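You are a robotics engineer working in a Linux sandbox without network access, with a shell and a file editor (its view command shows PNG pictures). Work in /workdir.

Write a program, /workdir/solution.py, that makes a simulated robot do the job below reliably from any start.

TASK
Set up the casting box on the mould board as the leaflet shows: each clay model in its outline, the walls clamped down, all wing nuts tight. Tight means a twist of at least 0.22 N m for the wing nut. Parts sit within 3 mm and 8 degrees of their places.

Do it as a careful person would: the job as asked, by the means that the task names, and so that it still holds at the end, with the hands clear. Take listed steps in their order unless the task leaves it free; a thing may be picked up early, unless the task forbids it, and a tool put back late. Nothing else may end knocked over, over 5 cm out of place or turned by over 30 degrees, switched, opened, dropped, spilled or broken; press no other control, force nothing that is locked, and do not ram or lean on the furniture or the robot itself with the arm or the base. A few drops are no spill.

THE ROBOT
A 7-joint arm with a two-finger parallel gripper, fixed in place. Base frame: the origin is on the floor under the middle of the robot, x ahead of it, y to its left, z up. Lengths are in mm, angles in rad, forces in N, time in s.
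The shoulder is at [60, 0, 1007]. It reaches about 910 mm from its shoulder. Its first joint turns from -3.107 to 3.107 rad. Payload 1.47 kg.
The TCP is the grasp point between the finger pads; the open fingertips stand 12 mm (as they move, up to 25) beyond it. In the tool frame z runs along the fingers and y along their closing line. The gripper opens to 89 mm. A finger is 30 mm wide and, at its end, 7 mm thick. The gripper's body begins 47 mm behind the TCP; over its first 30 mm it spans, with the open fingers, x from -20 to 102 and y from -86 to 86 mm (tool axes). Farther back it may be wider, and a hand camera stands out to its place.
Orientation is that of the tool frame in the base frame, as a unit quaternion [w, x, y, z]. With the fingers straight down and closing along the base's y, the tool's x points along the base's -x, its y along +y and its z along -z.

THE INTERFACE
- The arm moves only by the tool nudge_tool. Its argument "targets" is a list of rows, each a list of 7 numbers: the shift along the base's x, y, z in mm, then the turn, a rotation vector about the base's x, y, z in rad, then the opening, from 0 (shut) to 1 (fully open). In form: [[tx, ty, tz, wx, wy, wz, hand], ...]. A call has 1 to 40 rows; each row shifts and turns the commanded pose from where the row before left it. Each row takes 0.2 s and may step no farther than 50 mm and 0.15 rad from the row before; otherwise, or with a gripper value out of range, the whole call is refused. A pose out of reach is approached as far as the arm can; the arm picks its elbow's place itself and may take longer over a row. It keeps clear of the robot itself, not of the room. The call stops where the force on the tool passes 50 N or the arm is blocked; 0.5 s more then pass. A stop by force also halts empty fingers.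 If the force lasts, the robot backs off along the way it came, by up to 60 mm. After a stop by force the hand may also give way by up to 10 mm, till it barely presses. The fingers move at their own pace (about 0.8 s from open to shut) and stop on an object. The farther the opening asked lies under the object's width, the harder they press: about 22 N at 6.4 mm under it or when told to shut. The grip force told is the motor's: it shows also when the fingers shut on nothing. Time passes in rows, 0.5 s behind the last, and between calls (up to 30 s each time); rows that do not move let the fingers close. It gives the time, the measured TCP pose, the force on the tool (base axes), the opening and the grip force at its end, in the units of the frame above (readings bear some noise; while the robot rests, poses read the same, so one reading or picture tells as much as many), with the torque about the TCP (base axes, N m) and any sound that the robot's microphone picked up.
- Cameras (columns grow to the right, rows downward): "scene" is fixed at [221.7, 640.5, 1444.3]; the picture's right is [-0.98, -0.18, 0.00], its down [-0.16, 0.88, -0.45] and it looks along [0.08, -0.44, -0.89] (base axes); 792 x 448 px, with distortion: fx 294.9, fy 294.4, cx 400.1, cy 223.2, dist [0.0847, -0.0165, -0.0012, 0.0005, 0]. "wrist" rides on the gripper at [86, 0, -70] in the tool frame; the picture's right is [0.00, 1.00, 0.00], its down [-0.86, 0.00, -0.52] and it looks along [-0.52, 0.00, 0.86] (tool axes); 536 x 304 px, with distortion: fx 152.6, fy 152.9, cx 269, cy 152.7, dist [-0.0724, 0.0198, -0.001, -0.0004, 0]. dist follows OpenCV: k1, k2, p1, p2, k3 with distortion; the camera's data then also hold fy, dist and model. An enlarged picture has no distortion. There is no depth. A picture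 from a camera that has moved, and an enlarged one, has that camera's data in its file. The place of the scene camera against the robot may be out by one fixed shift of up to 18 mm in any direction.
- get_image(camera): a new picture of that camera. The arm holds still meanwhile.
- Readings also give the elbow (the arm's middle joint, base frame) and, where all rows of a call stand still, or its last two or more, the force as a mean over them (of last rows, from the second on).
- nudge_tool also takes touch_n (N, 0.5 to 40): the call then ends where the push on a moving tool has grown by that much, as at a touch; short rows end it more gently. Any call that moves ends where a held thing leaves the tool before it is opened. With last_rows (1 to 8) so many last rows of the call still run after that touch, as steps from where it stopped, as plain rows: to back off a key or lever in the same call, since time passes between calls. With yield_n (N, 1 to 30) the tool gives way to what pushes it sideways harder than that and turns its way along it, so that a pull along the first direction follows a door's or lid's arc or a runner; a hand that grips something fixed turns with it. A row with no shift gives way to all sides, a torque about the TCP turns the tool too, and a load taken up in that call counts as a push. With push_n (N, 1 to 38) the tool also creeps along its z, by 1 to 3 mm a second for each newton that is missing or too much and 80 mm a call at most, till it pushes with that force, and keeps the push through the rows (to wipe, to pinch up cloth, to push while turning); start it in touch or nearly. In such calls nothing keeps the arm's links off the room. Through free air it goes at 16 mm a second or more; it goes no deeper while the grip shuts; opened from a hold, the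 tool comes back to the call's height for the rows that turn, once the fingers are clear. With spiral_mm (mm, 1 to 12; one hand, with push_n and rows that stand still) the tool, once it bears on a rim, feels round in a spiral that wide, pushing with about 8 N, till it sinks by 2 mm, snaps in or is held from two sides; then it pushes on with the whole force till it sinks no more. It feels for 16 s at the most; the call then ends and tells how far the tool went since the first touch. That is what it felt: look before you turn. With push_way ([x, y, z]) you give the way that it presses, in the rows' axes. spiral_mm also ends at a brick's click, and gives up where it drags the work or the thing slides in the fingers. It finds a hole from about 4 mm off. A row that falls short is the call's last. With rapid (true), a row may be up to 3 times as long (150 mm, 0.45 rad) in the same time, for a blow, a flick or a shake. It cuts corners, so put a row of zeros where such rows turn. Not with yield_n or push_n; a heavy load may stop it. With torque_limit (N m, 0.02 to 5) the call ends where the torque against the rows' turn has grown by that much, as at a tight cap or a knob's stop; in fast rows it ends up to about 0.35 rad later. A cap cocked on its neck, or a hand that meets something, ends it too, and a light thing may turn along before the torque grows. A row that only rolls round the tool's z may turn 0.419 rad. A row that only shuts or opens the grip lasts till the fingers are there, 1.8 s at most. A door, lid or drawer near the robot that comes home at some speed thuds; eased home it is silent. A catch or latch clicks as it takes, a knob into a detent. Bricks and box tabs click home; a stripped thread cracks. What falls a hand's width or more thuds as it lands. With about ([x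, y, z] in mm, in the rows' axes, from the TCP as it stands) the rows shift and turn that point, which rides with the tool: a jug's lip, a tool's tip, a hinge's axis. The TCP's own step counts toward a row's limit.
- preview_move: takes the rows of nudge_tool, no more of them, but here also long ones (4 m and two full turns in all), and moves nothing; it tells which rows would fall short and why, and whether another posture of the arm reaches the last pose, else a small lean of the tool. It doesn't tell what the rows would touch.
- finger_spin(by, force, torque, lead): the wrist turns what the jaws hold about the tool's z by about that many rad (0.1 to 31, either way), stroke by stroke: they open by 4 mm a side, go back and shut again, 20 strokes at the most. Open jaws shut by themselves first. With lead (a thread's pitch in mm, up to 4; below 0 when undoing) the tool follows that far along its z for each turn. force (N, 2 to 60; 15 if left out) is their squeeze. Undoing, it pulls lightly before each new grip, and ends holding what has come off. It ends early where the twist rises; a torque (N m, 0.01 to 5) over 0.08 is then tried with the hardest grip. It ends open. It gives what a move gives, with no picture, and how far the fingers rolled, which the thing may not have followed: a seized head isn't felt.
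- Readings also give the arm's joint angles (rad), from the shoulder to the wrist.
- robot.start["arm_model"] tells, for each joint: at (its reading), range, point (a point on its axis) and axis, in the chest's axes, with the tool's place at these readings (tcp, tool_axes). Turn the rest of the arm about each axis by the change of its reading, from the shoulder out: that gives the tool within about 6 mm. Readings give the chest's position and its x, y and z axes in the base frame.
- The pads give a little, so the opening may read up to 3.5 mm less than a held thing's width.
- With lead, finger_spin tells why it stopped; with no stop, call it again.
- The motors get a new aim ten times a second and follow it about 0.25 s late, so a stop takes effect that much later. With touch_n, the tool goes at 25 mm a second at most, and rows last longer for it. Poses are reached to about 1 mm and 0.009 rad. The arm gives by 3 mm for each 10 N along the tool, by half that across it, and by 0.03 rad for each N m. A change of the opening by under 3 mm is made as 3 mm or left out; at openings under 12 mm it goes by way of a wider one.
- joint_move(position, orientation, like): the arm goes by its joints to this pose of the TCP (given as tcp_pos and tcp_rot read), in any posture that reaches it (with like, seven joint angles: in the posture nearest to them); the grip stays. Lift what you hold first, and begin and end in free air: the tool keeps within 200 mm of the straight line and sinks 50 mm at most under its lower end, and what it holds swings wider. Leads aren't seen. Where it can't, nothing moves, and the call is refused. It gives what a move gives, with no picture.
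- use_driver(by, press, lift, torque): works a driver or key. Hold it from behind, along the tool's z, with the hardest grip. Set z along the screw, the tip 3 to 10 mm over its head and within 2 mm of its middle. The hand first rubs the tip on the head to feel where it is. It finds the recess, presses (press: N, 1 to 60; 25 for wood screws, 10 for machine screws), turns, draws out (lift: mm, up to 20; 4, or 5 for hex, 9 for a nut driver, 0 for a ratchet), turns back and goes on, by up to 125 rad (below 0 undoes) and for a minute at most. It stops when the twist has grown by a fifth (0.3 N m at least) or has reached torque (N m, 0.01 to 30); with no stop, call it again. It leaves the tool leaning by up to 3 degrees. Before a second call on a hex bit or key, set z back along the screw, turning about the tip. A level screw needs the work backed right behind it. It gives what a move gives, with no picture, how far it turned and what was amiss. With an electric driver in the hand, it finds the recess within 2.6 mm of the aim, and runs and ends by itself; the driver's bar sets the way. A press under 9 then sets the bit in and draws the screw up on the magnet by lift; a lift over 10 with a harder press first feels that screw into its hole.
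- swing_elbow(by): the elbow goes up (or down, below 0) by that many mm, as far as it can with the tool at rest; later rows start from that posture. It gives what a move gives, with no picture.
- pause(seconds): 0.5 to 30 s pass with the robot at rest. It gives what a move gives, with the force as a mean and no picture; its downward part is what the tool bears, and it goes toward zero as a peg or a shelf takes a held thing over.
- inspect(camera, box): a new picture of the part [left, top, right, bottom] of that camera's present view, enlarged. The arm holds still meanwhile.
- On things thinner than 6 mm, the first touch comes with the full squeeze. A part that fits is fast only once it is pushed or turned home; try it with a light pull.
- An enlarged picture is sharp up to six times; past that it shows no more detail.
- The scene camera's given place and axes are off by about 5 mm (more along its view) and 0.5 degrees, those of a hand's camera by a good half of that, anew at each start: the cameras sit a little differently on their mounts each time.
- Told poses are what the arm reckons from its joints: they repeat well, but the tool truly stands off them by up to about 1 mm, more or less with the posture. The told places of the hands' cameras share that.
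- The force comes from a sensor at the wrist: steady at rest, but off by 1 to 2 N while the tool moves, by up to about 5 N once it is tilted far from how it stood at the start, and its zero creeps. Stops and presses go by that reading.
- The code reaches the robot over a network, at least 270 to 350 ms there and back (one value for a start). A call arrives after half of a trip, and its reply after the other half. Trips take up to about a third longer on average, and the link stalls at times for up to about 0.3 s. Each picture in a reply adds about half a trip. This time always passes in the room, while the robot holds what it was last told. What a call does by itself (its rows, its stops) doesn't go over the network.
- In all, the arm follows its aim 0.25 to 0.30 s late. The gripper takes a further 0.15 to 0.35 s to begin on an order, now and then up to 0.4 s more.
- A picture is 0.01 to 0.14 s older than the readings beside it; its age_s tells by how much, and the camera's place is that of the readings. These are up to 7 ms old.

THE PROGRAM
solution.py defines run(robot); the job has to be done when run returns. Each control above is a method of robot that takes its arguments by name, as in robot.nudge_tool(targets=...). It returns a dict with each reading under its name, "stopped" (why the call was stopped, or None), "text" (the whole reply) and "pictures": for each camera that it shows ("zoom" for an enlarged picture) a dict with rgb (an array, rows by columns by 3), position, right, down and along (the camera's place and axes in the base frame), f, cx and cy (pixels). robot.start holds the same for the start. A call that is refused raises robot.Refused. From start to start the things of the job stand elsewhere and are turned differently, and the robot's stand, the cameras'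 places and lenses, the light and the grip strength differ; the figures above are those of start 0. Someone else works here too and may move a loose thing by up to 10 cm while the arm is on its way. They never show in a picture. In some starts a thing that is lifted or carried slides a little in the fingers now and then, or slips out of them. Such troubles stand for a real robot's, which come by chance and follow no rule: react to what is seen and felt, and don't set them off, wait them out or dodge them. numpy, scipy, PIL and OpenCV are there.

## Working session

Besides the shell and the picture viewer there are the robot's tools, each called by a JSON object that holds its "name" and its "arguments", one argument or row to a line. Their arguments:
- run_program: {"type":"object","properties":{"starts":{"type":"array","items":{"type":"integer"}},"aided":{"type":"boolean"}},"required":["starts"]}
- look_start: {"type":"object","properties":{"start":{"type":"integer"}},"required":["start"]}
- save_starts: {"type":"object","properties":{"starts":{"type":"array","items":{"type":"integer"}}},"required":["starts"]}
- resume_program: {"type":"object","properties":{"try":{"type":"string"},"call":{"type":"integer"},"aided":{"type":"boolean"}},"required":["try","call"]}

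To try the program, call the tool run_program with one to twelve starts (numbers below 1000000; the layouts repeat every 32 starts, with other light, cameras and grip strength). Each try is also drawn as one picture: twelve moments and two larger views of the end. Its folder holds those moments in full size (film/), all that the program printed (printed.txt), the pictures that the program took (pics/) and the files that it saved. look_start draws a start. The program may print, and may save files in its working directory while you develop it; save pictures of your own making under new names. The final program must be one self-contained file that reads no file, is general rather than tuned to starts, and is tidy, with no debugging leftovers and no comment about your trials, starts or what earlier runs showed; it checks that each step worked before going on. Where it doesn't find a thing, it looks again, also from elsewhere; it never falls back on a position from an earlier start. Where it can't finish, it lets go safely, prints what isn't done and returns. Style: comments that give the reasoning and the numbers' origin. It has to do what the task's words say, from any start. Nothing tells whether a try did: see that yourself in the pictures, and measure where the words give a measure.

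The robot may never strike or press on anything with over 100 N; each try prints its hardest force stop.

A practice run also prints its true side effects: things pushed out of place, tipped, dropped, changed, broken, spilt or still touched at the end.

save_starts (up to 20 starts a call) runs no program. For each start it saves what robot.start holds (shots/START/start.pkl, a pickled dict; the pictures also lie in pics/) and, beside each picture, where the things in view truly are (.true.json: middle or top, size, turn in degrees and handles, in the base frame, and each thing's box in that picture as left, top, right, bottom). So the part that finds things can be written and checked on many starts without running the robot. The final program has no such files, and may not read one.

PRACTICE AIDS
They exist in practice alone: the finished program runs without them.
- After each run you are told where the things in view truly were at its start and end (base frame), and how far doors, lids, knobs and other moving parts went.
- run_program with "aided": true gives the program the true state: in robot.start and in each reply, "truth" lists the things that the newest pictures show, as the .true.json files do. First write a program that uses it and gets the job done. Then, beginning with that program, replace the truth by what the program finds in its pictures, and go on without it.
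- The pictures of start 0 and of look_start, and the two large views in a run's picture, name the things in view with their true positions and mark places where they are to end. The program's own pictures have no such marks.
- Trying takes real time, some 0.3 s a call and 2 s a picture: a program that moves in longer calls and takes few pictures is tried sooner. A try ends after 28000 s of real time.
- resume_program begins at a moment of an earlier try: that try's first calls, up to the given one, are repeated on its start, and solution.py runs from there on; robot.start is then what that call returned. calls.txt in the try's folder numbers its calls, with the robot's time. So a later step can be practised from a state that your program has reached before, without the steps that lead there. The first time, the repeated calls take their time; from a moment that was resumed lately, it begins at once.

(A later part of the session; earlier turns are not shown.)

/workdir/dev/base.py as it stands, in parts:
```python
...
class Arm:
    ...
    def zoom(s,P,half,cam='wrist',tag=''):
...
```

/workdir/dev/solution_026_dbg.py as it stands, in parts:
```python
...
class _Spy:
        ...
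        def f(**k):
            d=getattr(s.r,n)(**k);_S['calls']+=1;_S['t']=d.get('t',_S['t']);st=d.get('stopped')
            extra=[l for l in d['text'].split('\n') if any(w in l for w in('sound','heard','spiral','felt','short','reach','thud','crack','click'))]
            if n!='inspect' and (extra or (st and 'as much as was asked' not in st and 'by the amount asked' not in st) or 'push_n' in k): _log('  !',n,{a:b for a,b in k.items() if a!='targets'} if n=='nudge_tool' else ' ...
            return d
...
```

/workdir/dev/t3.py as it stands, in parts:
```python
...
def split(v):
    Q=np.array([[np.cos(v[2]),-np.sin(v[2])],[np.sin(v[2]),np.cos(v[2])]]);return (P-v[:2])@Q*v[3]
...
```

View /tmp/m.png

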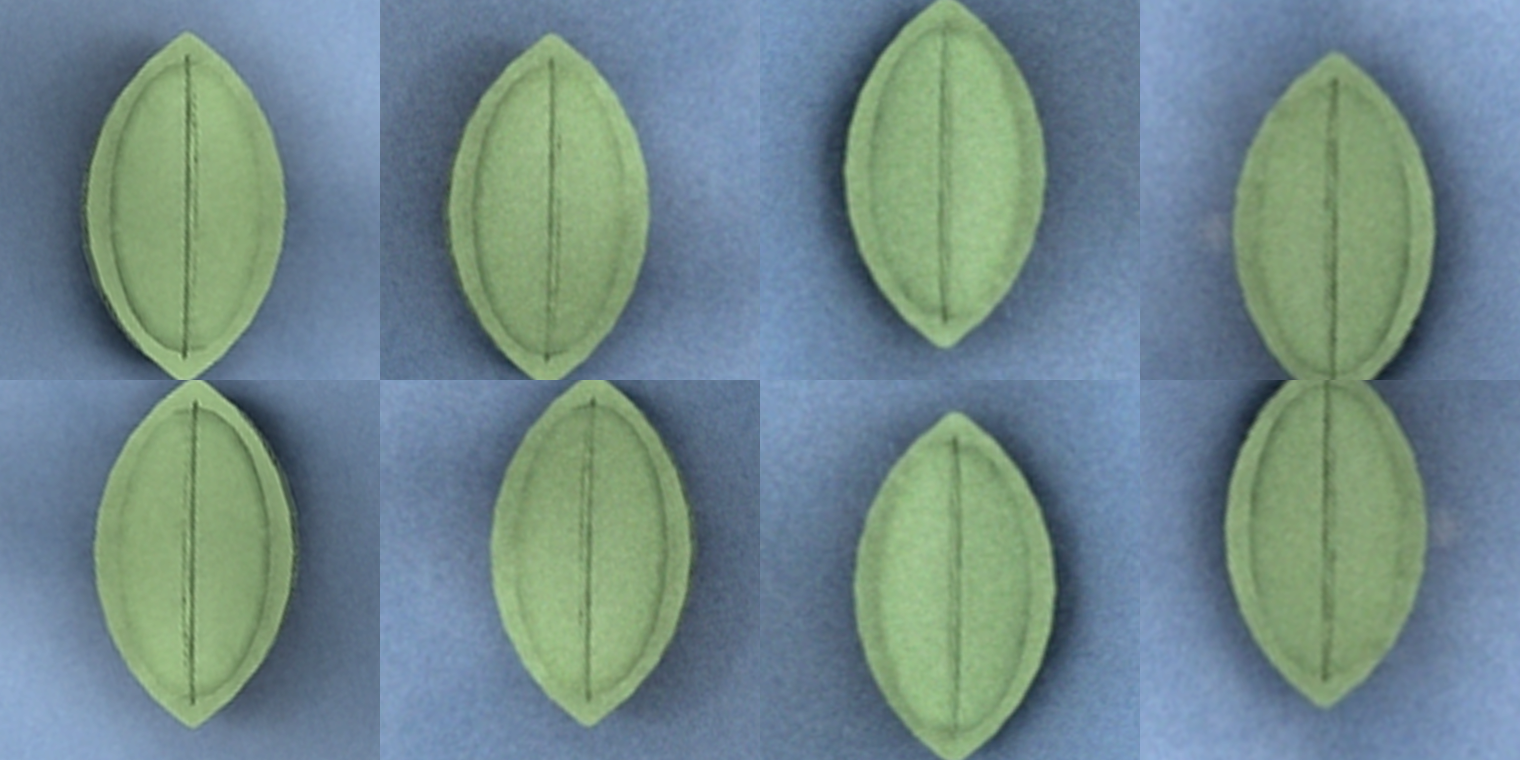

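{"name": "run_program", "arguments": {
  "starts": [500,501,502,503,504,505]
}}

```text
start 500: the program ran to its end; ended at 2117 s after 816 calls; force stops 0; side effects: none; picture: runs/055_start500/film.png
truly, at the start (base frame, mm): owl model middle [550.0, 137.0, 749.0], turned 160.0 degrees; bear model middle [631.0, 44.0, 749.0], turned -44.0 degrees; pig model middle [698.0, 226.0, 748.0], turned -155.0 degrees; paw model middle [818.0, 186.0, 748.0], turned -120.0 degrees; heart model middle [730.0, 95.0, 748.0], turned -47.0 degrees; leaf model middle [506.0, 82.0, 748.0], turned -147.0 degrees; long mould wall middle [152.0, 533.0, 772.0], turned -35.0 degrees; short mould wall middle [100.0, 458.0, 772.0], turned -35.0 degrees; clamp bar middle [241.0, 677.0, 746.0], turned 145.0 degrees; long mould wall middle [179.0, 571.0, 772.0], turned -35.0 degrees; short mould wall middle [126.0, 495.0, 772.0], turned -35.0 degrees; clamp bar middle [420.0, 748.0, 746.0], turned 97.0 degrees; thick washer middle [601.0, 93.0, 744.0], turned 120.0 degrees; thick washer middle [615.0, 451.0, 744.0], turned 164.0 degrees; thick washer middle [502.0, 173.0, 744.0], turned -46.0 degrees; thick washer middle [636.0, 124.0, 744.0], turned -144.0 degrees
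truly, at the end (base frame, mm): owl model middle [398.0, 412.0, 767.0], turned -45.0 degrees; bear model middle [440.0, 370.0, 767.0], turned -45.0 degrees; pig model middle [482.0, 328.0, 766.0], turned -45.0 degrees; paw model middle [353.0, 367.0, 766.0], turned -45.0 degrees; heart model middle [393.0, 324.0, 766.0], turned -45.0 degrees; leaf model middle [437.0, 282.0, 766.0], turned -45.0 degrees; long mould wall middle [366.0, 296.0, 778.0], turned 135.0 degrees; short mould wall middle [346.0, 418.0, 778.0], turned -135.0 degrees; clamp bar middle [488.0, 276.0, 810.0], turned 45.0 degrees; long mould wall middle [468.0, 398.0, 778.0], turned 135.0 degrees; short mould wall middle [488.0, 276.0, 778.0], turned -135.0 degrees; clamp bar middle [346.0, 418.0, 810.0], turned 45.0 degrees; thick washer middle [429.0, 501.0, 820.0], turned -148.0 degrees; thick washer middle [572.0, 359.0, 820.0], turned -48.0 degrees; thick washer middle [405.0, 193.0, 820.0], turned -150.0 degrees; wing nut middle [263.0, 334.0, 834.0], turned -139.0 degrees
Trying again: the nut has turned in the fingers.
Trying again: the nut has turned in the fingers.
Trying again: the nut has turned in the fingers.
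Trying again: the nut has turned in the fingers.
Trying again: the nut slipped out of the fingers.
The casting box is set up and clamped.

start 501: the program ran to its end; ended at 2167 s after 862 calls; force stops 0; side effects: none; picture: runs/055_start501/film.png
truly, at the start (base frame, mm): owl model middle [628.0, 160.0, 749.0], turned 74.0 degrees; bear model middle [731.0, -142.0, 749.0], turned 66.0 degrees; pig model middle [517.0, 12.0, 748.0], turned -93.0 degrees; paw model middle [684.0, 39.0, 748.0], turned -144.0 degrees; heart model middle [781.0, 19.0, 748.0], turned 79.0 degrees; leaf model middle [906.0, 127.0, 748.0], turned 12.0 degrees; long mould wall middle [204.0, 507.0, 772.0], turned -31.0 degrees; short mould wall middle [157.0, 428.0, 772.0], turned -31.0 degrees; clamp bar middle [297.0, 608.0, 746.0], turned -46.0 degrees; long mould wall middle [228.0, 546.0, 772.0], turned -31.0 degrees; short mould wall middle [181.0, 468.0, 772.0], turned -31.0 degrees; clamp bar middle [391.0, 645.0, 746.0], turned -23.0 degrees; thick washer middle [683.0, 208.0, 744.0], turned 105.0 degrees; thick washer middle [628.0, 15.0, 744.0], turned 16.0 degrees; thick washer middle [618.0, -48.0, 744.0], turned -148.0 degrees; thick washer middle [477.0, 113.0, 744.0], turned 85.0 degrees
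truly, at the end (base frame, mm): owl model middle [433.0, 377.0, 767.0], turned -45.0 degrees; bear model middle [475.0, 334.0, 767.0], turned -45.0 degrees; pig model middle [518.0, 292.0, 766.0], turned -45.0 degrees; paw model middle [389.0, 331.0, 766.0], turned -45.0 degrees; heart model middle [429.0, 287.0, 766.0], turned -46.0 degrees; leaf model middle [472.0, 246.0, 766.0], turned -45.0 degrees; long mould wall middle [402.0, 260.0, 778.0], turned 135.0 degrees; short mould wall middle [382.0, 383.0, 778.0], turned -135.0 degrees; clamp bar middle [524.0, 241.0, 810.0], turned -135.0 degrees; long mould wall middle [504.0, 362.0, 778.0], turned 135.0 degrees; short mould wall middle [523.0, 240.0, 778.0], turned -135.0 degrees; clamp bar middle [382.0, 383.0, 810.0], turned 45.0 degrees; thick washer middle [465.0, 466.0, 820.0], turned 142.0 degrees; thick washer middle [298.0, 299.0, 820.0], turned 54.0 degrees; thick washer middle [439.0, 158.0, 820.0], turned -113.0 degrees; thick washer middle [606.0, 324.0, 820.0], turned 176.0 degrees
Trying again: the nut slipped out of the fingers.
The casting box is set up and clamped.

start 502: the program ran to its end; ended at 2212 s after 860 calls; force stops 0; side effects: none; picture: runs/055_start502/film.png
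truly, at the start (base frame, mm): owl model middle [629.0, -25.0, 749.0], turned -156.0 degrees; bear model middle [787.0, 168.0, 749.0], turned 56.0 degrees; pig model middle [884.0, 59.0, 748.0], turned -35.0 degrees; paw model middle [707.0, 185.0, 748.0], turned 177.0 degrees; heart model middle [825.0, -140.0, 748.0], turned 75.0 degrees; leaf model middle [737.0, -107.0, 748.0], turned -107.0 degrees; long mould wall middle [236.0, 384.0, 772.0], turned -34.0 degrees; short mould wall middle [184.0, 308.0, 772.0], turned -34.0 degrees; clamp bar middle [342.0, 513.0, 746.0], turned -43.0 degrees; long mould wall middle [262.0, 422.0, 772.0], turned -34.0 degrees; short mould wall middle [210.0, 346.0, 772.0], turned -34.0 degrees; clamp bar middle [336.0, 604.0, 746.0], turned 134.0 degrees; thick washer middle [756.0, 8.0, 744.0], turned -108.0 degrees; thick washer middle [657.0, 267.0, 744.0], turned -84.0 degrees; thick washer middle [655.0, 77.0, 744.0], turned 55.0 degrees; thick washer middle [453.0, -11.0, 744.0], turned 50.0 degrees
truly, at the end (base frame, mm): owl model middle [469.0, 270.0, 767.0], turned -45.0 degrees; bear model middle [511.0, 228.0, 767.0], turned -45.0 degrees; pig model middle [553.0, 185.0, 766.0], turned -45.0 degrees; paw model middle [424.0, 225.0, 766.0], turned -45.0 degrees; heart model middle [464.0, 181.0, 766.0], turned -46.0 degrees; leaf model middle [508.0, 140.0, 766.0], turned -45.0 degrees; long mould wall middle [437.0, 154.0, 778.0], turned 135.0 degrees; short mould wall middle [417.0, 276.0, 778.0], turned -135.0 degrees; clamp bar middle [558.0, 134.0, 810.0], turned -135.0 degrees; long mould wall middle [539.0, 256.0, 778.0], turned 135.0 degrees; short mould wall middle [559.0, 135.0, 778.0], turned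 -135.0 degrees; clamp bar middle [417.0, 276.0, 810.0], turned 45.0 degrees; thick washer middle [475.0, 52.0, 820.0], turned -119.0 degrees; thick washer middle [501.0, 360.0, 820.0], turned 86.0 degrees; thick washer middle [641.0, 218.0, 820.0], turned 52.0 degrees; thick washer middle [333.0, 193.0, 820.0], turned -33.0 degrees
Trying again: the nut slipped out of the fingers.
The casting box is set up and clamped.

start 503: the program ran to its end; ended at 1930 s after 750 calls; force stops 0; side effects: none; picture: runs/055_start503/film.png
truly, at the start (base frame, mm): owl model middle [565.0, -40.0, 749.0], turned -77.0 degrees; bear model middle [855.0, 180.0, 749.0], turned 129.0 degrees; pig model middle [504.0, 66.0, 748.0], turned 9.0 degrees; paw model middle [247.0, 166.0, 748.0], turned 167.0 degrees; heart model middle [754.0, 17.0, 748.0], turned -16.0 degrees; leaf model middle [715.0, 140.0, 748.0], turned 139.0 degrees; long mould wall middle [151.0, 486.0, 772.0], turned -47.0 degrees; short mould wall middle [84.0, 423.0, 772.0], turned -47.0 degrees; clamp bar middle [192.0, 618.0, 746.0], turned -42.0 degrees; long mould wall middle [184.0, 517.0, 772.0], turned -47.0 degrees; short mould wall middle [117.0, 454.0, 772.0], turned -47.0 degrees; clamp bar middle [288.0, 651.0, 746.0], turned -61.0 degrees; thick washer middle [584.0, 350.0, 744.0], turned 76.0 degrees; thick washer middle [406.0, 64.0, 744.0], turned -31.0 degrees; thick washer middle [573.0, 194.0, 744.0], turned 137.0 degrees; thick washer middle [649.0, -103.0, 744.0], turned -49.0 degrees
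truly, at the end (base frame, mm): owl model middle [362.0, 376.0, 767.0], turned -45.0 degrees; bear model middle [405.0, 334.0, 767.0], turned -46.0 degrees; pig model middle [447.0, 291.0, 766.0], turned -44.0 degrees; paw model middle [318.0, 332.0, 766.0], turned -45.0 degrees; heart model middle [359.0, 288.0, 766.0], turned -45.0 degrees; leaf model middle [402.0, 246.0, 766.0], turned 135.0 degrees; long mould wall middle [331.0, 260.0, 778.0], turned 135.0 degrees; short mould wall middle [311.0, 382.0, 778.0], turned -135.0 degrees; clamp bar middle [311.0, 382.0, 810.0], turned -135.0 degrees; long mould wall middle [433.0, 362.0, 778.0], turned 135.0 degrees; short mould wall middle [452.0, 240.0, 778.0], turned -135.0 degrees; clamp bar middle [453.0, 241.0, 810.0], turned -135.0 degrees; thick washer middle [395.0, 465.0, 820.0], turned -111.0 degrees; thick washer middle [228.0, 299.0, 820.0], turned 22.0 degrees; thick washer middle [536.0, 324.0, 820.0], turned 128.0 degrees; thick washer middle [369.0, 158.0, 820.0], turned -13.0 degrees
The casting box is set up and clamped.

start 504: the program ran to its end; ended at 2127 s after 851 calls; force stops 0; side effects: none; picture: runs/055_start504/film.png
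truly, at the start (base frame, mm): owl model middle [520.0, 314.0, 749.0], turned -164.0 degrees; bear model middle [380.0, 101.0, 749.0], turned 162.0 degrees; pig model middle [615.0, 289.0, 748.0], turned -142.0 degrees; paw model middle [499.0, 143.0, 748.0], turned 179.0 degrees; heart model middle [624.0, -43.0, 748.0], turned 21.0 degrees; leaf model middle [678.0, 126.0, 748.0], turned -15.0 degrees; long mould wall middle [51.0, 569.0, 772.0], turned -63.0 degrees; short mould wall middle [-31.0, 527.0, 772.0], turned -63.0 degrees; clamp bar middle [149.0, 674.0, 746.0], turned -34.0 degrees; long mould wall middle [92.0, 591.0, 772.0], turned -63.0 degrees; short mould wall middle [10.0, 548.0, 772.0], turned -63.0 degrees; clamp bar middle [260.0, 701.0, 746.0], turned 130.0 degrees; thick washer middle [504.0, 500.0, 744.0], turned -130.0 degrees; thick washer middle [477.0, 65.0, 744.0], turned -76.0 degrees; thick washer middle [437.0, 123.0, 744.0], turned -62.0 degrees; thick washer middle [679.0, 370.0, 744.0], turned -12.0 degrees
truly, at the end (base frame, mm): owl model middle [292.0, 447.0, 767.0], turned -45.0 degrees; bear model middle [333.0, 405.0, 767.0], turned -45.0 degrees; pig model middle [376.0, 362.0, 766.0], turned -45.0 degrees; paw model middle [247.0, 401.0, 766.0], turned -45.0 degrees; heart model middle [288.0, 359.0, 766.0], turned -45.0 degrees; leaf model middle [330.0, 317.0, 766.0], turned -45.0 degrees; long mould wall middle [260.0, 331.0, 778.0], turned -45.0 degrees; short mould wall middle [241.0, 453.0, 778.0], turned -135.0 degrees; clamp bar middle [241.0, 453.0, 810.0], turned -135.0 degrees; long mould wall middle [362.0, 433.0, 778.0], turned -45.0 degrees; short mould wall middle [382.0, 311.0, 778.0], turned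 -135.0 degrees; clamp bar middle [382.0, 311.0, 810.0], turned -135.0 degrees; thick washer middle [299.0, 228.0, 820.0], turned -36.0 degrees; thick washer middle [157.0, 370.0, 820.0], turned -26.0 degrees; wing nut middle [299.0, 228.0, 834.0], turned 5.0 degrees; wing nut middle [465.0, 395.0, 834.0], turned -1.0 degrees
Trying again: the jaws shut to 0 mm, the owl measures 34.
The casting box is set up and clamped.

start 505: the program ran to its end; ended at 2159 s after 872 calls; force stops 0; side effects: none; picture: runs/055_start505/film.png
truly, at the start (base frame, mm): owl model middle [608.0, 93.0, 749.0], turned -166.0 degrees; bear model middle [354.0, 7.0, 749.0], turned 94.0 degrees; pig model middle [227.0, -49.0, 748.0], turned 3.0 degrees; paw model middle [324.0, -233.0, 748.0], turned -11.0 degrees; heart model middle [577.0, 239.0, 748.0], turned -163.0 degrees; leaf model middle [488.0, -129.0, 748.0], turned 104.0 degrees; long mould wall middle [334.0, 591.0, 772.0], turned -93.0 degrees; short mould wall middle [242.0, 595.0, 772.0], turned -93.0 degrees; clamp bar middle [460.0, 546.0, 746.0], turned -89.0 degrees; long mould wall middle [380.0, 589.0, 772.0], turned -93.0 degrees; short mould wall middle [288.0, 593.0, 772.0], turned -93.0 degrees; clamp bar middle [579.0, 617.0, 746.0], turned -82.0 degrees; thick washer middle [580.0, -31.0, 744.0], turned 41.0 degrees; thick washer middle [496.0, -225.0, 744.0], turned -65.0 degrees; thick washer middle [498.0, 51.0, 744.0], turned 116.0 degrees; thick washer middle [461.0, -177.0, 744.0], turned -159.0 degrees
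truly, at the end (base frame, mm): owl model middle [422.0, 310.0, 767.0], turned -90.0 degrees; bear model middle [423.0, 250.0, 767.0], turned -90.0 degrees; pig model middle [423.0, 191.0, 766.0], turned -90.0 degrees; paw model middle [359.0, 309.0, 766.0], turned -90.0 degrees; heart model middle [357.0, 250.0, 766.0], turned -90.0 degrees; leaf model middle [358.0, 190.0, 766.0], turned 90.0 degrees; long mould wall middle [318.0, 250.0, 778.0], turned -90.0 degrees; short mould wall middle [391.0, 350.0, 778.0], turned -180.0 degrees; clamp bar middle [391.0, 150.0, 810.0], turned -180.0 degrees; long mould wall middle [462.0, 251.0, 778.0], turned -90.0 degrees; short mould wall middle [390.0, 150.0, 778.0], turned -180.0 degrees; clamp bar middle [390.0, 350.0, 810.0], turned -180.0 degrees; thick washer middle [508.0, 150.0, 820.0], turned 43.0 degrees; thick washer middle [272.0, 150.0, 820.0], turned -103.0 degrees; thick washer middle [508.0, 351.0, 820.0], turned 160.0 degrees; thick washer middle [273.0, 350.0, 820.0], turned -108.0 degrees
The casting box is set up and clamped.
```

```bash
cd /workdir; md5sum solution.py runs/055_start505/solution.py; cat runs/05[45]_start*/printed.txt | sed -E 's/[0-9]+/N/g' | sort | uniq -c; python3 - <<'E'
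import cv2,numpy as np,glob
ims=[]
for s in range(500,506):
    fs=sorted(glob.glob(f'runs/055_start{s}/pics/*zoom.png'),key=lambda f:int(f.split('/')[-1].split('_')[0]))[-5:]
    row=[cv2.resize(cv2.imread(f),(320,182)) for f in fs];cv2.putText(row[0],str(s),(5,22),0,.8,(0,255,255),2);ims.append(np.hstack(row))
cv2.imwrite('/tmp/m2.png',np.vstack(ims))
E
head -30 solution.py; grep -n -i -E "\b(trial|trials|starts|earlier run|practice)\b" solution.py
```

```text
32289f207d8c4b5765e83123ce980925  solution.py
32289f207d8c4b5765e83123ce980925  runs/055_start505/solution.py
     12 The casting box is set up and clamped.
      1 Trying again: the jaws shut to N mm, the bear measures N.
      2 Trying again: the jaws shut to N mm, the owl measures N.
      1 Trying again: the jaws shut to N mm, the washer measures N.
      4 Trying again: the nut has turned in the fingers.
      5 Trying again: the nut slipped out of the fingers.
      1 Trying again: there is no free way for the hand.
import contextlib
import functools
import itertools

import cv2
import numpy as np
from scipy import fft, ndimage, optimize
from scipy.spatial.transform import Rotation

# ---------------------------------------------------------------------------
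# Poses are 4 x 4 matrices; lengths are in mm, angles in rad.
# ---------------------------------------------------------------------------
UP = np.array([0.0, 0.0, 1.0])


def pose(p=(0, 0, 0), turn=(0, 0, 0)):
    """The pose at p, turned by the rotation vector turn."""
    T = np.eye(4)
    T[:3, :3] = Rotation.from_rotvec(turn).as_matrix()
    T[:3, 3] = p
    return T


def flat(x, y, z, yaw=0.0):
    return pose((x, y, z), (0, 0, yaw))


def inv(T):
    return np.linalg.inv(T)

2244:        """Starts a nut that rests on its stud's thread, and runs it down to 1 mm above its washer."""
```

View /tmp/m2.png

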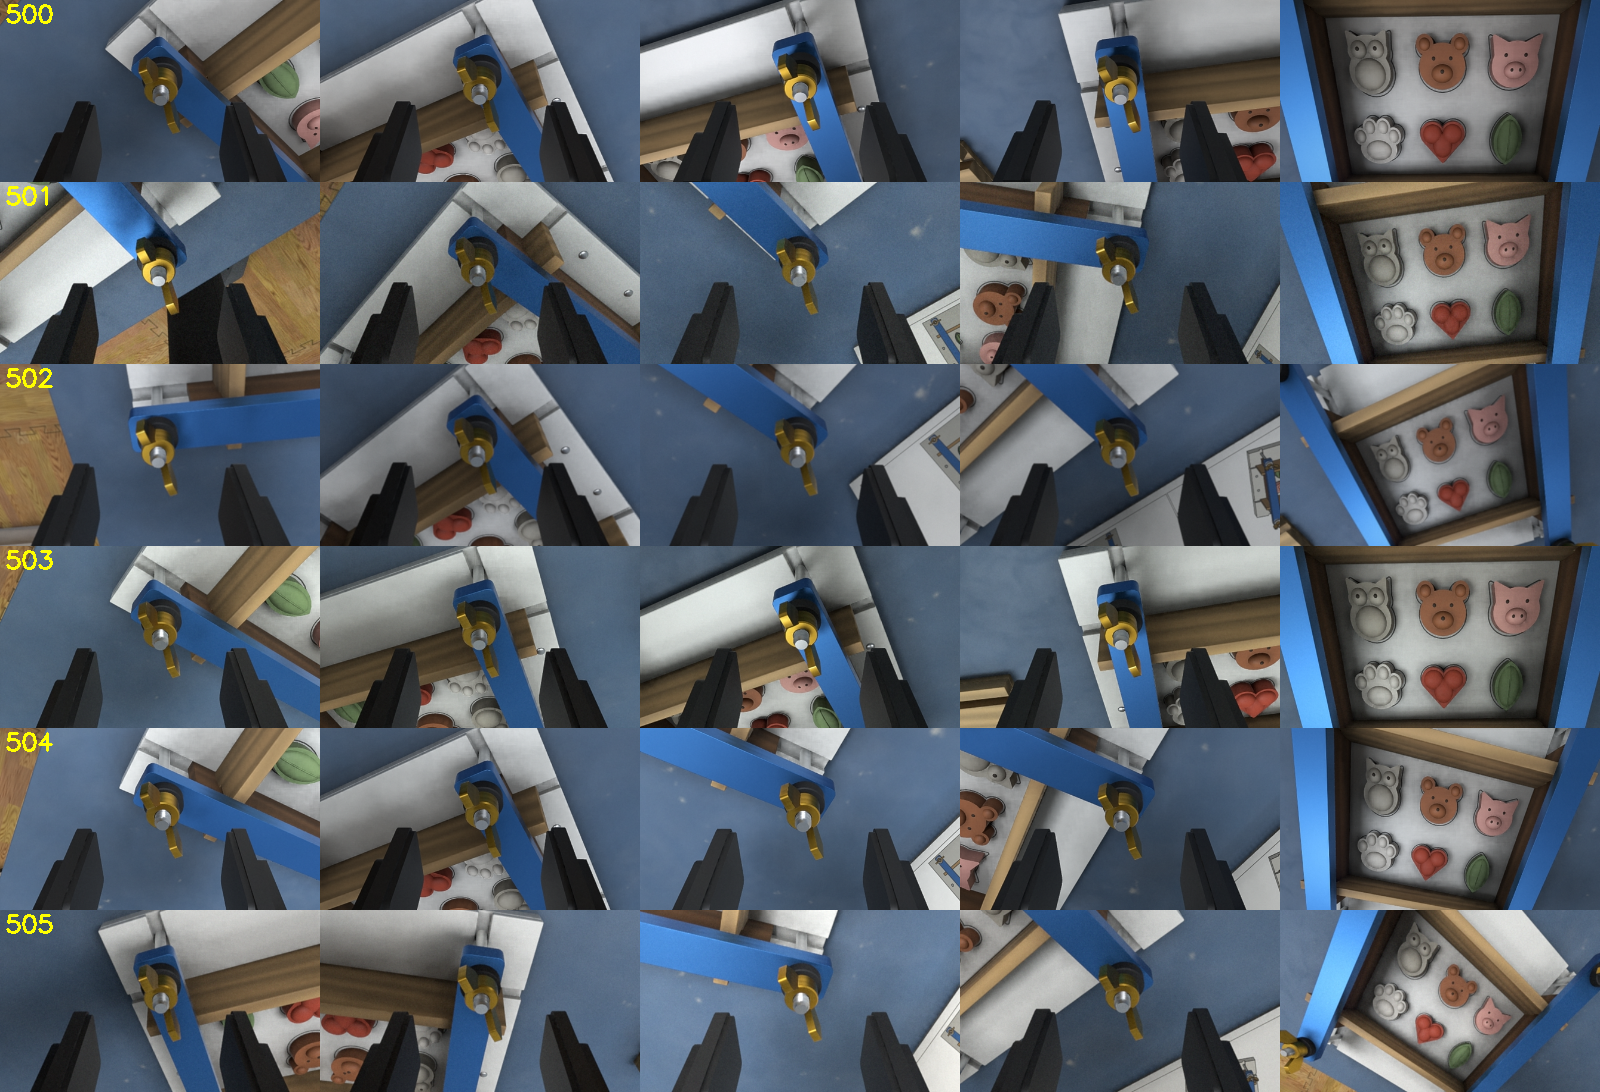

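{"name": "run_program", "arguments": {
  "starts": [514,517,520,521,523,526]
}}

```text
start 514: the program ran to its end; ended at 2113 s after 820 calls; force stops 0; side effects: none; picture: runs/056_start514/film.png
truly, at the start (base frame, mm): owl model middle [487.0, 111.0, 749.0], turned 149.0 degrees; bear model middle [715.0, -83.0, 749.0], turned -35.0 degrees; pig model middle [763.0, 46.0, 748.0], turned 100.0 degrees; paw model middle [685.0, 9.0, 748.0], turned -71.0 degrees; heart model middle [726.0, 335.0, 748.0], turned -65.0 degrees; leaf model middle [615.0, 255.0, 748.0], turned 46.0 degrees; long mould wall middle [131.0, 552.0, 772.0], turned -53.0 degrees; short mould wall middle [58.0, 496.0, 772.0], turned -53.0 degrees; clamp bar middle [281.0, 731.0, 746.0], turned -127.0 degrees; long mould wall middle [167.0, 580.0, 772.0], turned -53.0 degrees; short mould wall middle [94.0, 524.0, 772.0], turned -53.0 degrees; clamp bar middle [428.0, 621.0, 746.0], turned -36.0 degrees; thick washer middle [645.0, 307.0, 744.0], turned 127.0 degrees; thick washer middle [771.0, 153.0, 744.0], turned 112.0 degrees; thick washer middle [491.0, 45.0, 744.0], turned -40.0 degrees; thick washer middle [661.0, 179.0, 744.0], turned -162.0 degrees
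truly, at the end (base frame, mm): owl model middle [398.0, 412.0, 767.0], turned -45.0 degrees; bear model middle [440.0, 369.0, 767.0], turned -45.0 degrees; pig model middle [482.0, 326.0, 766.0], turned -45.0 degrees; paw model middle [353.0, 366.0, 766.0], turned -45.0 degrees; heart model middle [394.0, 323.0, 766.0], turned -45.0 degrees; leaf model middle [438.0, 281.0, 766.0], turned 135.0 degrees; long mould wall middle [367.0, 296.0, 778.0], turned 135.0 degrees; short mould wall middle [346.0, 417.0, 778.0], turned -135.0 degrees; clamp bar middle [347.0, 418.0, 810.0], turned -135.0 degrees; long mould wall middle [468.0, 398.0, 778.0], turned 135.0 degrees; short mould wall middle [488.0, 276.0, 778.0], turned -135.0 degrees; clamp bar middle [489.0, 276.0, 810.0], turned -135.0 degrees; thick washer middle [404.0, 193.0, 820.0], turned 62.0 degrees; thick washer middle [263.0, 333.0, 820.0], turned -4.0 degrees; thick washer middle [572.0, 359.0, 820.0], turned -124.0 degrees; wing nut middle [571.0, 359.0, 834.0], turned 29.0 degrees
The casting box is set up and clamped.

start 517: the program ran to its end; ended at 2140 s after 863 calls; force stops 0; side effects: none; picture: runs/056_start517/film.png
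truly, at the start (base frame, mm): owl model middle [662.0, -322.0, 749.0], turned -150.0 degrees; bear model middle [384.0, -467.0, 749.0], turned -123.0 degrees; pig model middle [341.0, -295.0, 748.0], turned -130.0 degrees; paw model middle [622.0, -114.0, 748.0], turned -103.0 degrees; heart model middle [474.0, -345.0, 748.0], turned 49.0 degrees; leaf model middle [376.0, -406.0, 748.0], turned -101.0 degrees; long mould wall middle [369.0, 254.0, 772.0], turned -92.0 degrees; short mould wall middle [277.0, 257.0, 772.0], turned -92.0 degrees; clamp bar middle [517.0, 267.0, 746.0], turned 98.0 degrees; long mould wall middle [415.0, 253.0, 772.0], turned -92.0 degrees; short mould wall middle [323.0, 256.0, 772.0], turned -92.0 degrees; clamp bar middle [684.0, 329.0, 746.0], turned 101.0 degrees; thick washer middle [368.0, -222.0, 744.0], turned -98.0 degrees; thick washer middle [635.0, -28.0, 744.0], turned 115.0 degrees; thick washer middle [553.0, -304.0, 744.0], turned 102.0 degrees; thick washer middle [443.0, -419.0, 744.0], turned -141.0 degrees
truly, at the end (base frame, mm): owl model middle [472.0, 10.0, 767.0], turned -90.0 degrees; bear model middle [473.0, -50.0, 767.0], turned -90.0 degrees; pig model middle [473.0, -109.0, 766.0], turned -90.0 degrees; paw model middle [408.0, 10.0, 766.0], turned -90.0 degrees; heart model middle [407.0, -50.0, 766.0], turned -91.0 degrees; leaf model middle [408.0, -110.0, 766.0], turned -94.0 degrees; long mould wall middle [368.0, -50.0, 778.0], turned 90.0 degrees; short mould wall middle [440.0, 50.0, 778.0], turned -180.0 degrees; clamp bar middle [441.0, -150.0, 810.0], turned 0.0 degrees; long mould wall middle [512.0, -50.0, 778.0], turned 90.0 degrees; short mould wall middle [440.0, -150.0, 778.0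], turned 180.0 degrees; clamp bar middle [440.0, 50.0, 810.0], turned 0.0 degrees; thick washer middle [322.0, 50.0, 820.0], turned 37.0 degrees; thick washer middle [558.0, 50.0, 820.0], turned 120.0 degrees; thick washer middle [558.0, -150.0, 820.0], turned 96.0 degrees; thick washer middle [323.0, -150.0, 820.0], turned -132.0 degrees
Trying again: the jaws shut to 0 mm, the pig measures 47.
Trying again: the nut slipped out of the fingers.
Trying again: the nut slipped out of the fingers.
The casting box is set up and clamped.

start 520: the program ran to its end; ended at 2109 s after 815 calls; force stops 0; side effects: none; picture: runs/056_start520/film.png
truly, at the start (base frame, mm): owl model middle [561.0, 405.0, 749.0], turned 89.0 degrees; bear model middle [368.0, 155.0, 749.0], turned 16.0 degrees; pig model middle [520.0, 195.0, 748.0], turned 179.0 degrees; paw model middle [557.0, 126.0, 748.0], turned -43.0 degrees; heart model middle [464.0, 38.0, 748.0], turned 89.0 degrees; leaf model middle [654.0, 368.0, 748.0], turned 149.0 degrees; long mould wall middle [52.0, 536.0, 772.0], turned -45.0 degrees; short mould wall middle [-13.0, 471.0, 772.0], turned -45.0 degrees; clamp bar middle [97.0, 676.0, 746.0], turned -41.0 degrees; long mould wall middle [84.0, 569.0, 772.0], turned -45.0 degrees; short mould wall middle [19.0, 504.0, 772.0], turned -45.0 degrees; clamp bar middle [227.0, 813.0, 746.0], turned -61.0 degrees; thick washer middle [440.0, 553.0, 744.0], turned 18.0 degrees; thick washer middle [412.0, 197.0, 744.0], turned 90.0 degrees; thick washer middle [708.0, 306.0, 744.0], turned 65.0 degrees; thick washer middle [667.0, 131.0, 744.0], turned -125.0 degrees
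truly, at the end (base frame, mm): owl model middle [292.0, 447.0, 767.0], turned -45.0 degrees; bear model middle [334.0, 404.0, 767.0], turned -45.0 degrees; pig model middle [377.0, 363.0, 766.0], turned -45.0 degrees; paw model middle [248.0, 402.0, 766.0], turned -45.0 degrees; heart model middle [288.0, 359.0, 766.0], turned -45.0 degrees; leaf model middle [331.0, 317.0, 766.0], turned 135.0 degrees; long mould wall middle [261.0, 331.0, 778.0], turned -45.0 degrees; short mould wall middle [241.0, 453.0, 778.0], turned -135.0 degrees; clamp bar middle [382.0, 311.0, 810.0], turned -135.0 degrees; long mould wall middle [362.0, 433.0, 778.0], turned -45.0 degrees; short mould wall middle [382.0, 311.0, 778.0], turned -135.0 degrees; clamp bar middle [241.0, 452.0, 810.0], turned 45.0 degrees; thick washer middle [324.0, 536.0, 820.0], turned -71.0 degrees; thick washer middle [466.0, 395.0, 820.0], turned 133.0 degrees; thick washer middle [158.0, 369.0, 820.0], turned 148.0 degrees; thick washer middle [299.0, 228.0, 820.0], turned -84.0 degrees
The casting box is set up and clamped.

start 521: the program ran to its end; ended at 2116 s after 881 calls; force stops 0; side effects: none; picture: runs/056_start521/film.png
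truly, at the start (base frame, mm): owl model middle [393.0, -115.0, 749.0], turned 137.0 degrees; bear model middle [243.0, -228.0, 749.0], turned -109.0 degrees; pig model middle [336.0, -210.0, 748.0], turned 179.0 degrees; paw model middle [605.0, -65.0, 748.0], turned -151.0 degrees; heart model middle [483.0, -363.0, 748.0], turned 141.0 degrees; leaf model middle [550.0, -322.0, 748.0], turned -175.0 degrees; long mould wall middle [328.0, 367.0, 772.0], turned -88.0 degrees; short mould wall middle [236.0, 363.0, 772.0], turned -88.0 degrees; clamp bar middle [606.0, 328.0, 746.0], turned 92.0 degrees; long mould wall middle [374.0, 368.0, 772.0], turned -88.0 degrees; short mould wall middle [282.0, 365.0, 772.0], turned -88.0 degrees; clamp bar middle [488.0, 354.0, 746.0], turned -119.0 degrees; thick washer middle [575.0, 125.0, 744.0], turned -132.0 degrees; thick washer middle [471.0, -167.0, 744.0], turned 87.0 degrees; thick washer middle [467.0, -282.0, 744.0], turned -139.0 degrees; thick washer middle [545.0, -41.0, 744.0], turned 148.0 degrees
truly, at the end (base frame, mm): owl model middle [422.0, 110.0, 767.0], turned -90.0 degrees; bear model middle [423.0, 50.0, 767.0], turned -90.0 degrees; pig model middle [423.0, -9.0, 766.0], turned -90.0 degrees; paw model middle [359.0, 110.0, 766.0], turned -90.0 degrees; heart model middle [357.0, 50.0, 766.0], turned -90.0 degrees; leaf model middle [359.0, -10.0, 766.0], turned -90.0 degrees; long mould wall middle [318.0, 50.0, 778.0], turned -90.0 degrees; short mould wall middle [391.0, 150.0, 778.0], turned 180.0 degrees; clamp bar middle [391.0, 150.0, 810.0], turned 0.0 degrees; long mould wall middle [462.0, 50.0, 778.0], turned -90.0 degrees; short mould wall middle [391.0, -50.0, 778.0],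 turned -180.0 degrees; clamp bar middle [391.0, -50.0, 810.0], turned -180.0 degrees; thick washer middle [508.0, 149.0, 820.0], turned -135.0 degrees; thick washer middle [273.0, 150.0, 820.0], turned 125.0 degrees; thick washer middle [273.0, -50.0, 820.0], turned -131.0 degrees; thick washer middle [508.0, -50.0, 820.0], turned -73.0 degrees
Trying again: the nut slipped out of the fingers.
Trying again: the nut slipped out of the fingers.
The casting box is set up and clamped.

start 523: the program ran to its end; ended at 2066 s after 824 calls; force stops 0; side effects: none; picture: runs/056_start523/film.png
truly, at the start (base frame, mm): owl model middle [652.0, 389.0, 749.0], turned -133.0 degrees; bear model middle [410.0, 136.0, 749.0], turned 111.0 degrees; pig model middle [517.0, 249.0, 748.0], turned 135.0 degrees; paw model middle [692.0, 255.0, 748.0], turned -106.0 degrees; heart model middle [240.0, 294.0, 748.0], turned 166.0 degrees; leaf model middle [475.0, 95.0, 748.0], turned 167.0 degrees; long mould wall middle [46.0, 644.0, 772.0], turned -48.0 degrees; short mould wall middle [-23.0, 583.0, 772.0], turned -48.0 degrees; clamp bar middle [137.0, 731.0, 746.0], turned 142.0 degrees; long mould wall middle [80.0, 675.0, 772.0], turned -48.0 degrees; short mould wall middle [11.0, 614.0, 772.0], turned -48.0 degrees; clamp bar middle [325.0, 715.0, 746.0], turned -47.0 degrees; thick washer middle [655.0, 61.0, 744.0], turned 28.0 degrees; thick washer middle [443.0, 591.0, 744.0], turned -7.0 degrees; thick washer middle [713.0, 347.0, 744.0], turned -121.0 degrees; thick washer middle [575.0, 78.0, 744.0], turned -119.0 degrees
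truly, at the end (base frame, mm): owl model middle [291.0, 518.0, 767.0], turned -45.0 degrees; bear model middle [334.0, 475.0, 767.0], turned -45.0 degrees; pig model middle [376.0, 433.0, 766.0], turned -45.0 degrees; paw model middle [247.0, 473.0, 766.0], turned -45.0 degrees; heart model middle [287.0, 429.0, 766.0], turned -45.0 degrees; leaf model middle [332.0, 388.0, 766.0], turned 135.0 degrees; long mould wall middle [260.0, 401.0, 778.0], turned -45.0 degrees; short mould wall middle [241.0, 524.0, 778.0], turned -135.0 degrees; clamp bar middle [241.0, 524.0, 810.0], turned -135.0 degrees; long mould wall middle [362.0, 504.0, 778.0], turned -45.0 degrees; short mould wall middle [382.0, 382.0, 778.0], turned -135.0 degrees; clamp bar middle [382.0, 382.0, 810.0], turned -135.0 degrees; thick washer middle [299.0, 299.0, 820.0], turned 84.0 degrees; thick washer middle [323.0, 607.0, 820.0], turned -6.0 degrees; thick washer middle [466.0, 466.0, 820.0], turned -70.0 degrees; thick washer middle [157.0, 440.0, 820.0], turned -36.0 degrees
The casting box is set up and clamped.

start 526: the program ran to its end; ended at 2124 s after 828 calls; force stops 0; side effects: none; picture: runs/056_start526/film.png
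truly, at the start (base frame, mm): owl model middle [472.0, 108.0, 749.0], turned 15.0 degrees; bear model middle [647.0, 85.0, 749.0], turned 45.0 degrees; pig model middle [333.0, 171.0, 748.0], turned -20.0 degrees; paw model middle [843.0, 257.0, 748.0], turned 45.0 degrees; heart model middle [837.0, 150.0, 748.0], turned -89.0 degrees; leaf model middle [570.0, 54.0, 748.0], turned 53.0 degrees; long mould wall middle [130.0, 581.0, 772.0], turned -12.0 degrees; short mould wall middle [110.0, 491.0, 772.0], turned -12.0 degrees; clamp bar middle [413.0, 674.0, 746.0], turned 143.0 degrees; long mould wall middle [139.0, 626.0, 772.0], turned -12.0 degrees; short mould wall middle [120.0, 536.0, 772.0], turned -12.0 degrees; clamp bar middle [286.0, 670.0, 746.0], turned -57.0 degrees; thick washer middle [532.0, 482.0, 744.0], turned -49.0 degrees; thick washer middle [675.0, 393.0, 744.0], turned 121.0 degrees; thick washer middle [600.0, 155.0, 744.0], turned -104.0 degrees; thick washer middle [494.0, 170.0, 744.0], turned -129.0 degrees
truly, at the end (base frame, mm): owl model middle [398.0, 412.0, 767.0], turned -45.0 degrees; bear model middle [440.0, 369.0, 767.0], turned -45.0 degrees; pig model middle [483.0, 327.0, 766.0], turned -45.0 degrees; paw model middle [353.0, 367.0, 766.0], turned -45.0 degrees; heart model middle [394.0, 324.0, 766.0], turned -45.0 degrees; leaf model middle [437.0, 282.0, 766.0], turned 135.0 degrees; long mould wall middle [468.0, 398.0, 778.0], turned 135.0 degrees; short mould wall middle [488.0, 276.0, 778.0], turned -135.0 degrees; clamp bar middle [346.0, 418.0, 810.0], turned 45.0 degrees; long mould wall middle [367.0, 296.0, 778.0], turned 135.0 degrees; short mould wall middle [347.0, 418.0, 778.0], turned -135.0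 degrees; clamp bar middle [488.0, 276.0, 810.0], turned 45.0 degrees; thick washer middle [430.0, 501.0, 820.0], turned -50.0 degrees; thick washer middle [404.0, 193.0, 820.0], turned -114.0 degrees; wing nut middle [263.0, 334.0, 834.0], turned 60.0 degrees; wing nut middle [430.0, 501.0, 834.0], turned 58.0 degrees
Trying again: the paw slipped out of the fingers.
The casting box is set up and clamped.
```

```bash
cd /workdir; md5sum solution.py runs/056_start526/solution.py; cat runs/05[456]_start*/printed.txt | sed -E 's/[0-9]+/N/g' | sort | uniq -c; python3 - <<'E'
import cv2,numpy as np,glob
ims=[]
for s in (514,517,520,521,523,526):
    fs=sorted(glob.glob(f'runs/056_start{s}/pics/*zoom.png'),key=lambda f:int(f.split('/')[-1].split('_')[0]))[-5:]
    row=[cv2.resize(cv2.imread(f),(320,182)) for f in fs];cv2.putText(row[0],str(s),(5,22),0,.8,(0,255,255),2);ims.append(np.hstack(row))
cv2.imwrite('/tmp/m2.png',np.vstack(ims))
E
```

```text
32289f207d8c4b5765e83123ce980925  solution.py
32289f207d8c4b5765e83123ce980925  runs/056_start526/solution.py
     18 The casting box is set up and clamped.
      1 Trying again: the jaws shut to N mm, the bear measures N.
      2 Trying again: the jaws shut to N mm, the owl measures N.
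      1 Trying again: the jaws shut to N mm, the pig measures N.
      1 Trying again: the jaws shut to N mm, the washer measures N.
      4 Trying again: the nut has turned in the fingers.
      9 Trying again: the nut slipped out of the fingers.
      1 Trying again: the paw slipped out of the fingers.
      1 Trying again: there is no free way for the hand.
```

View /tmp/m2.png

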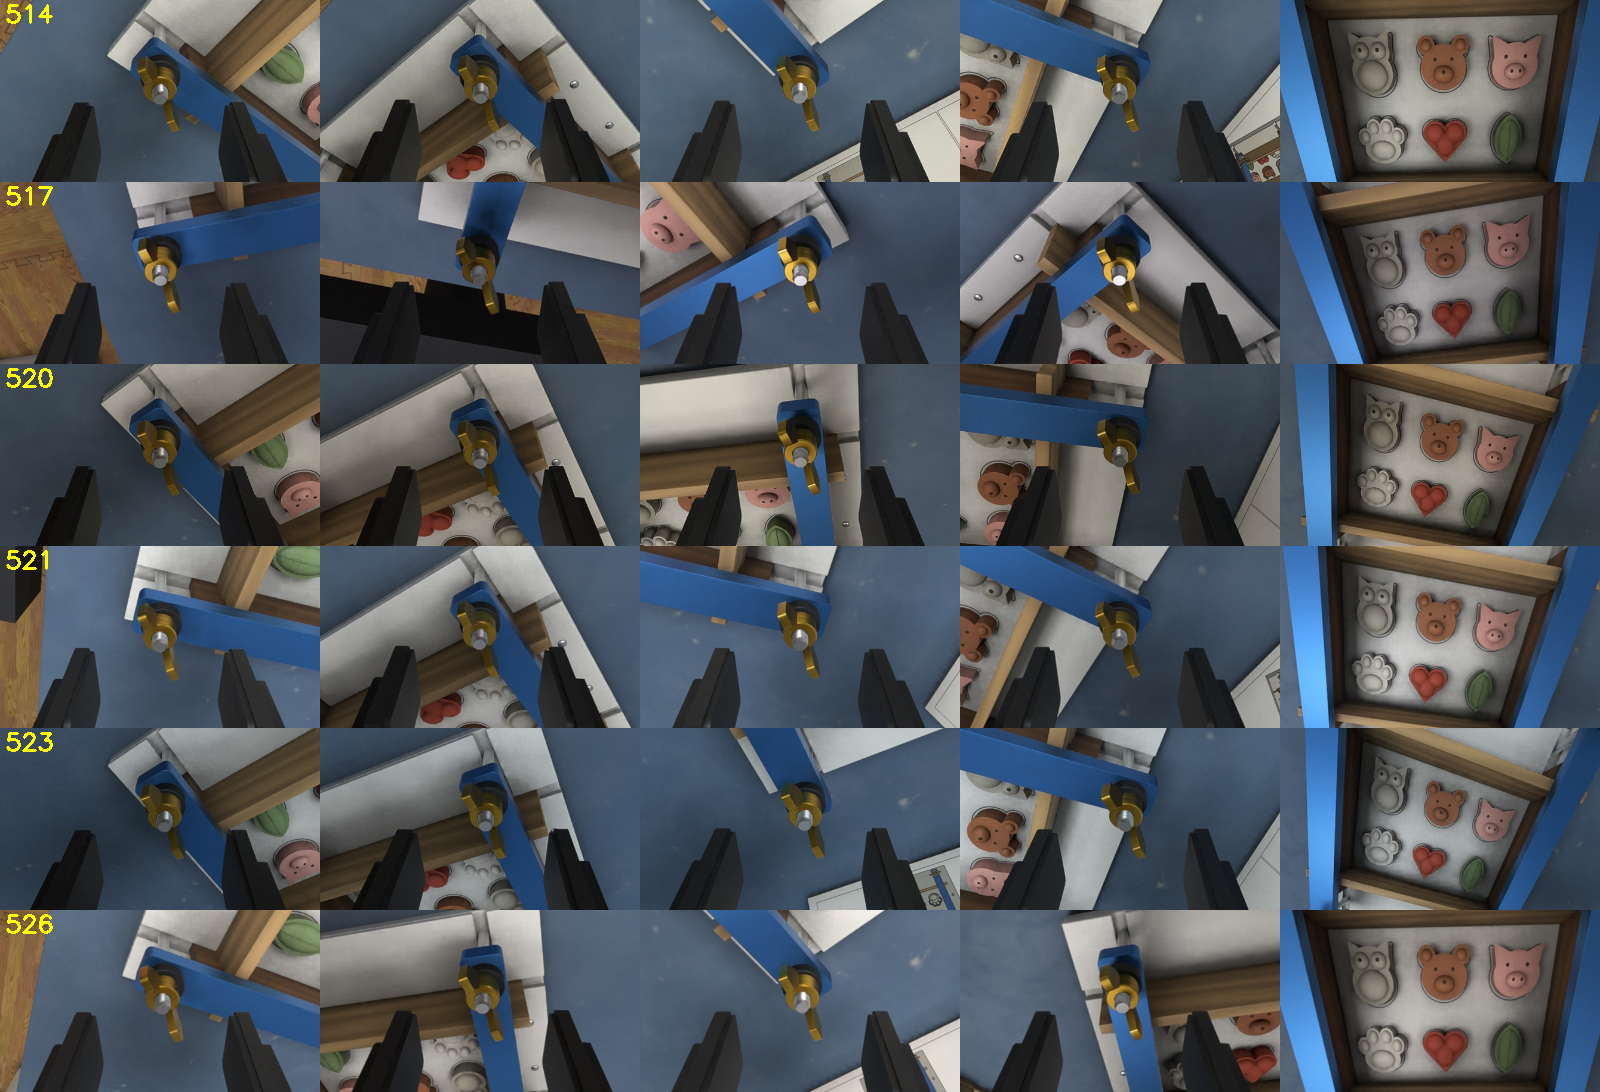

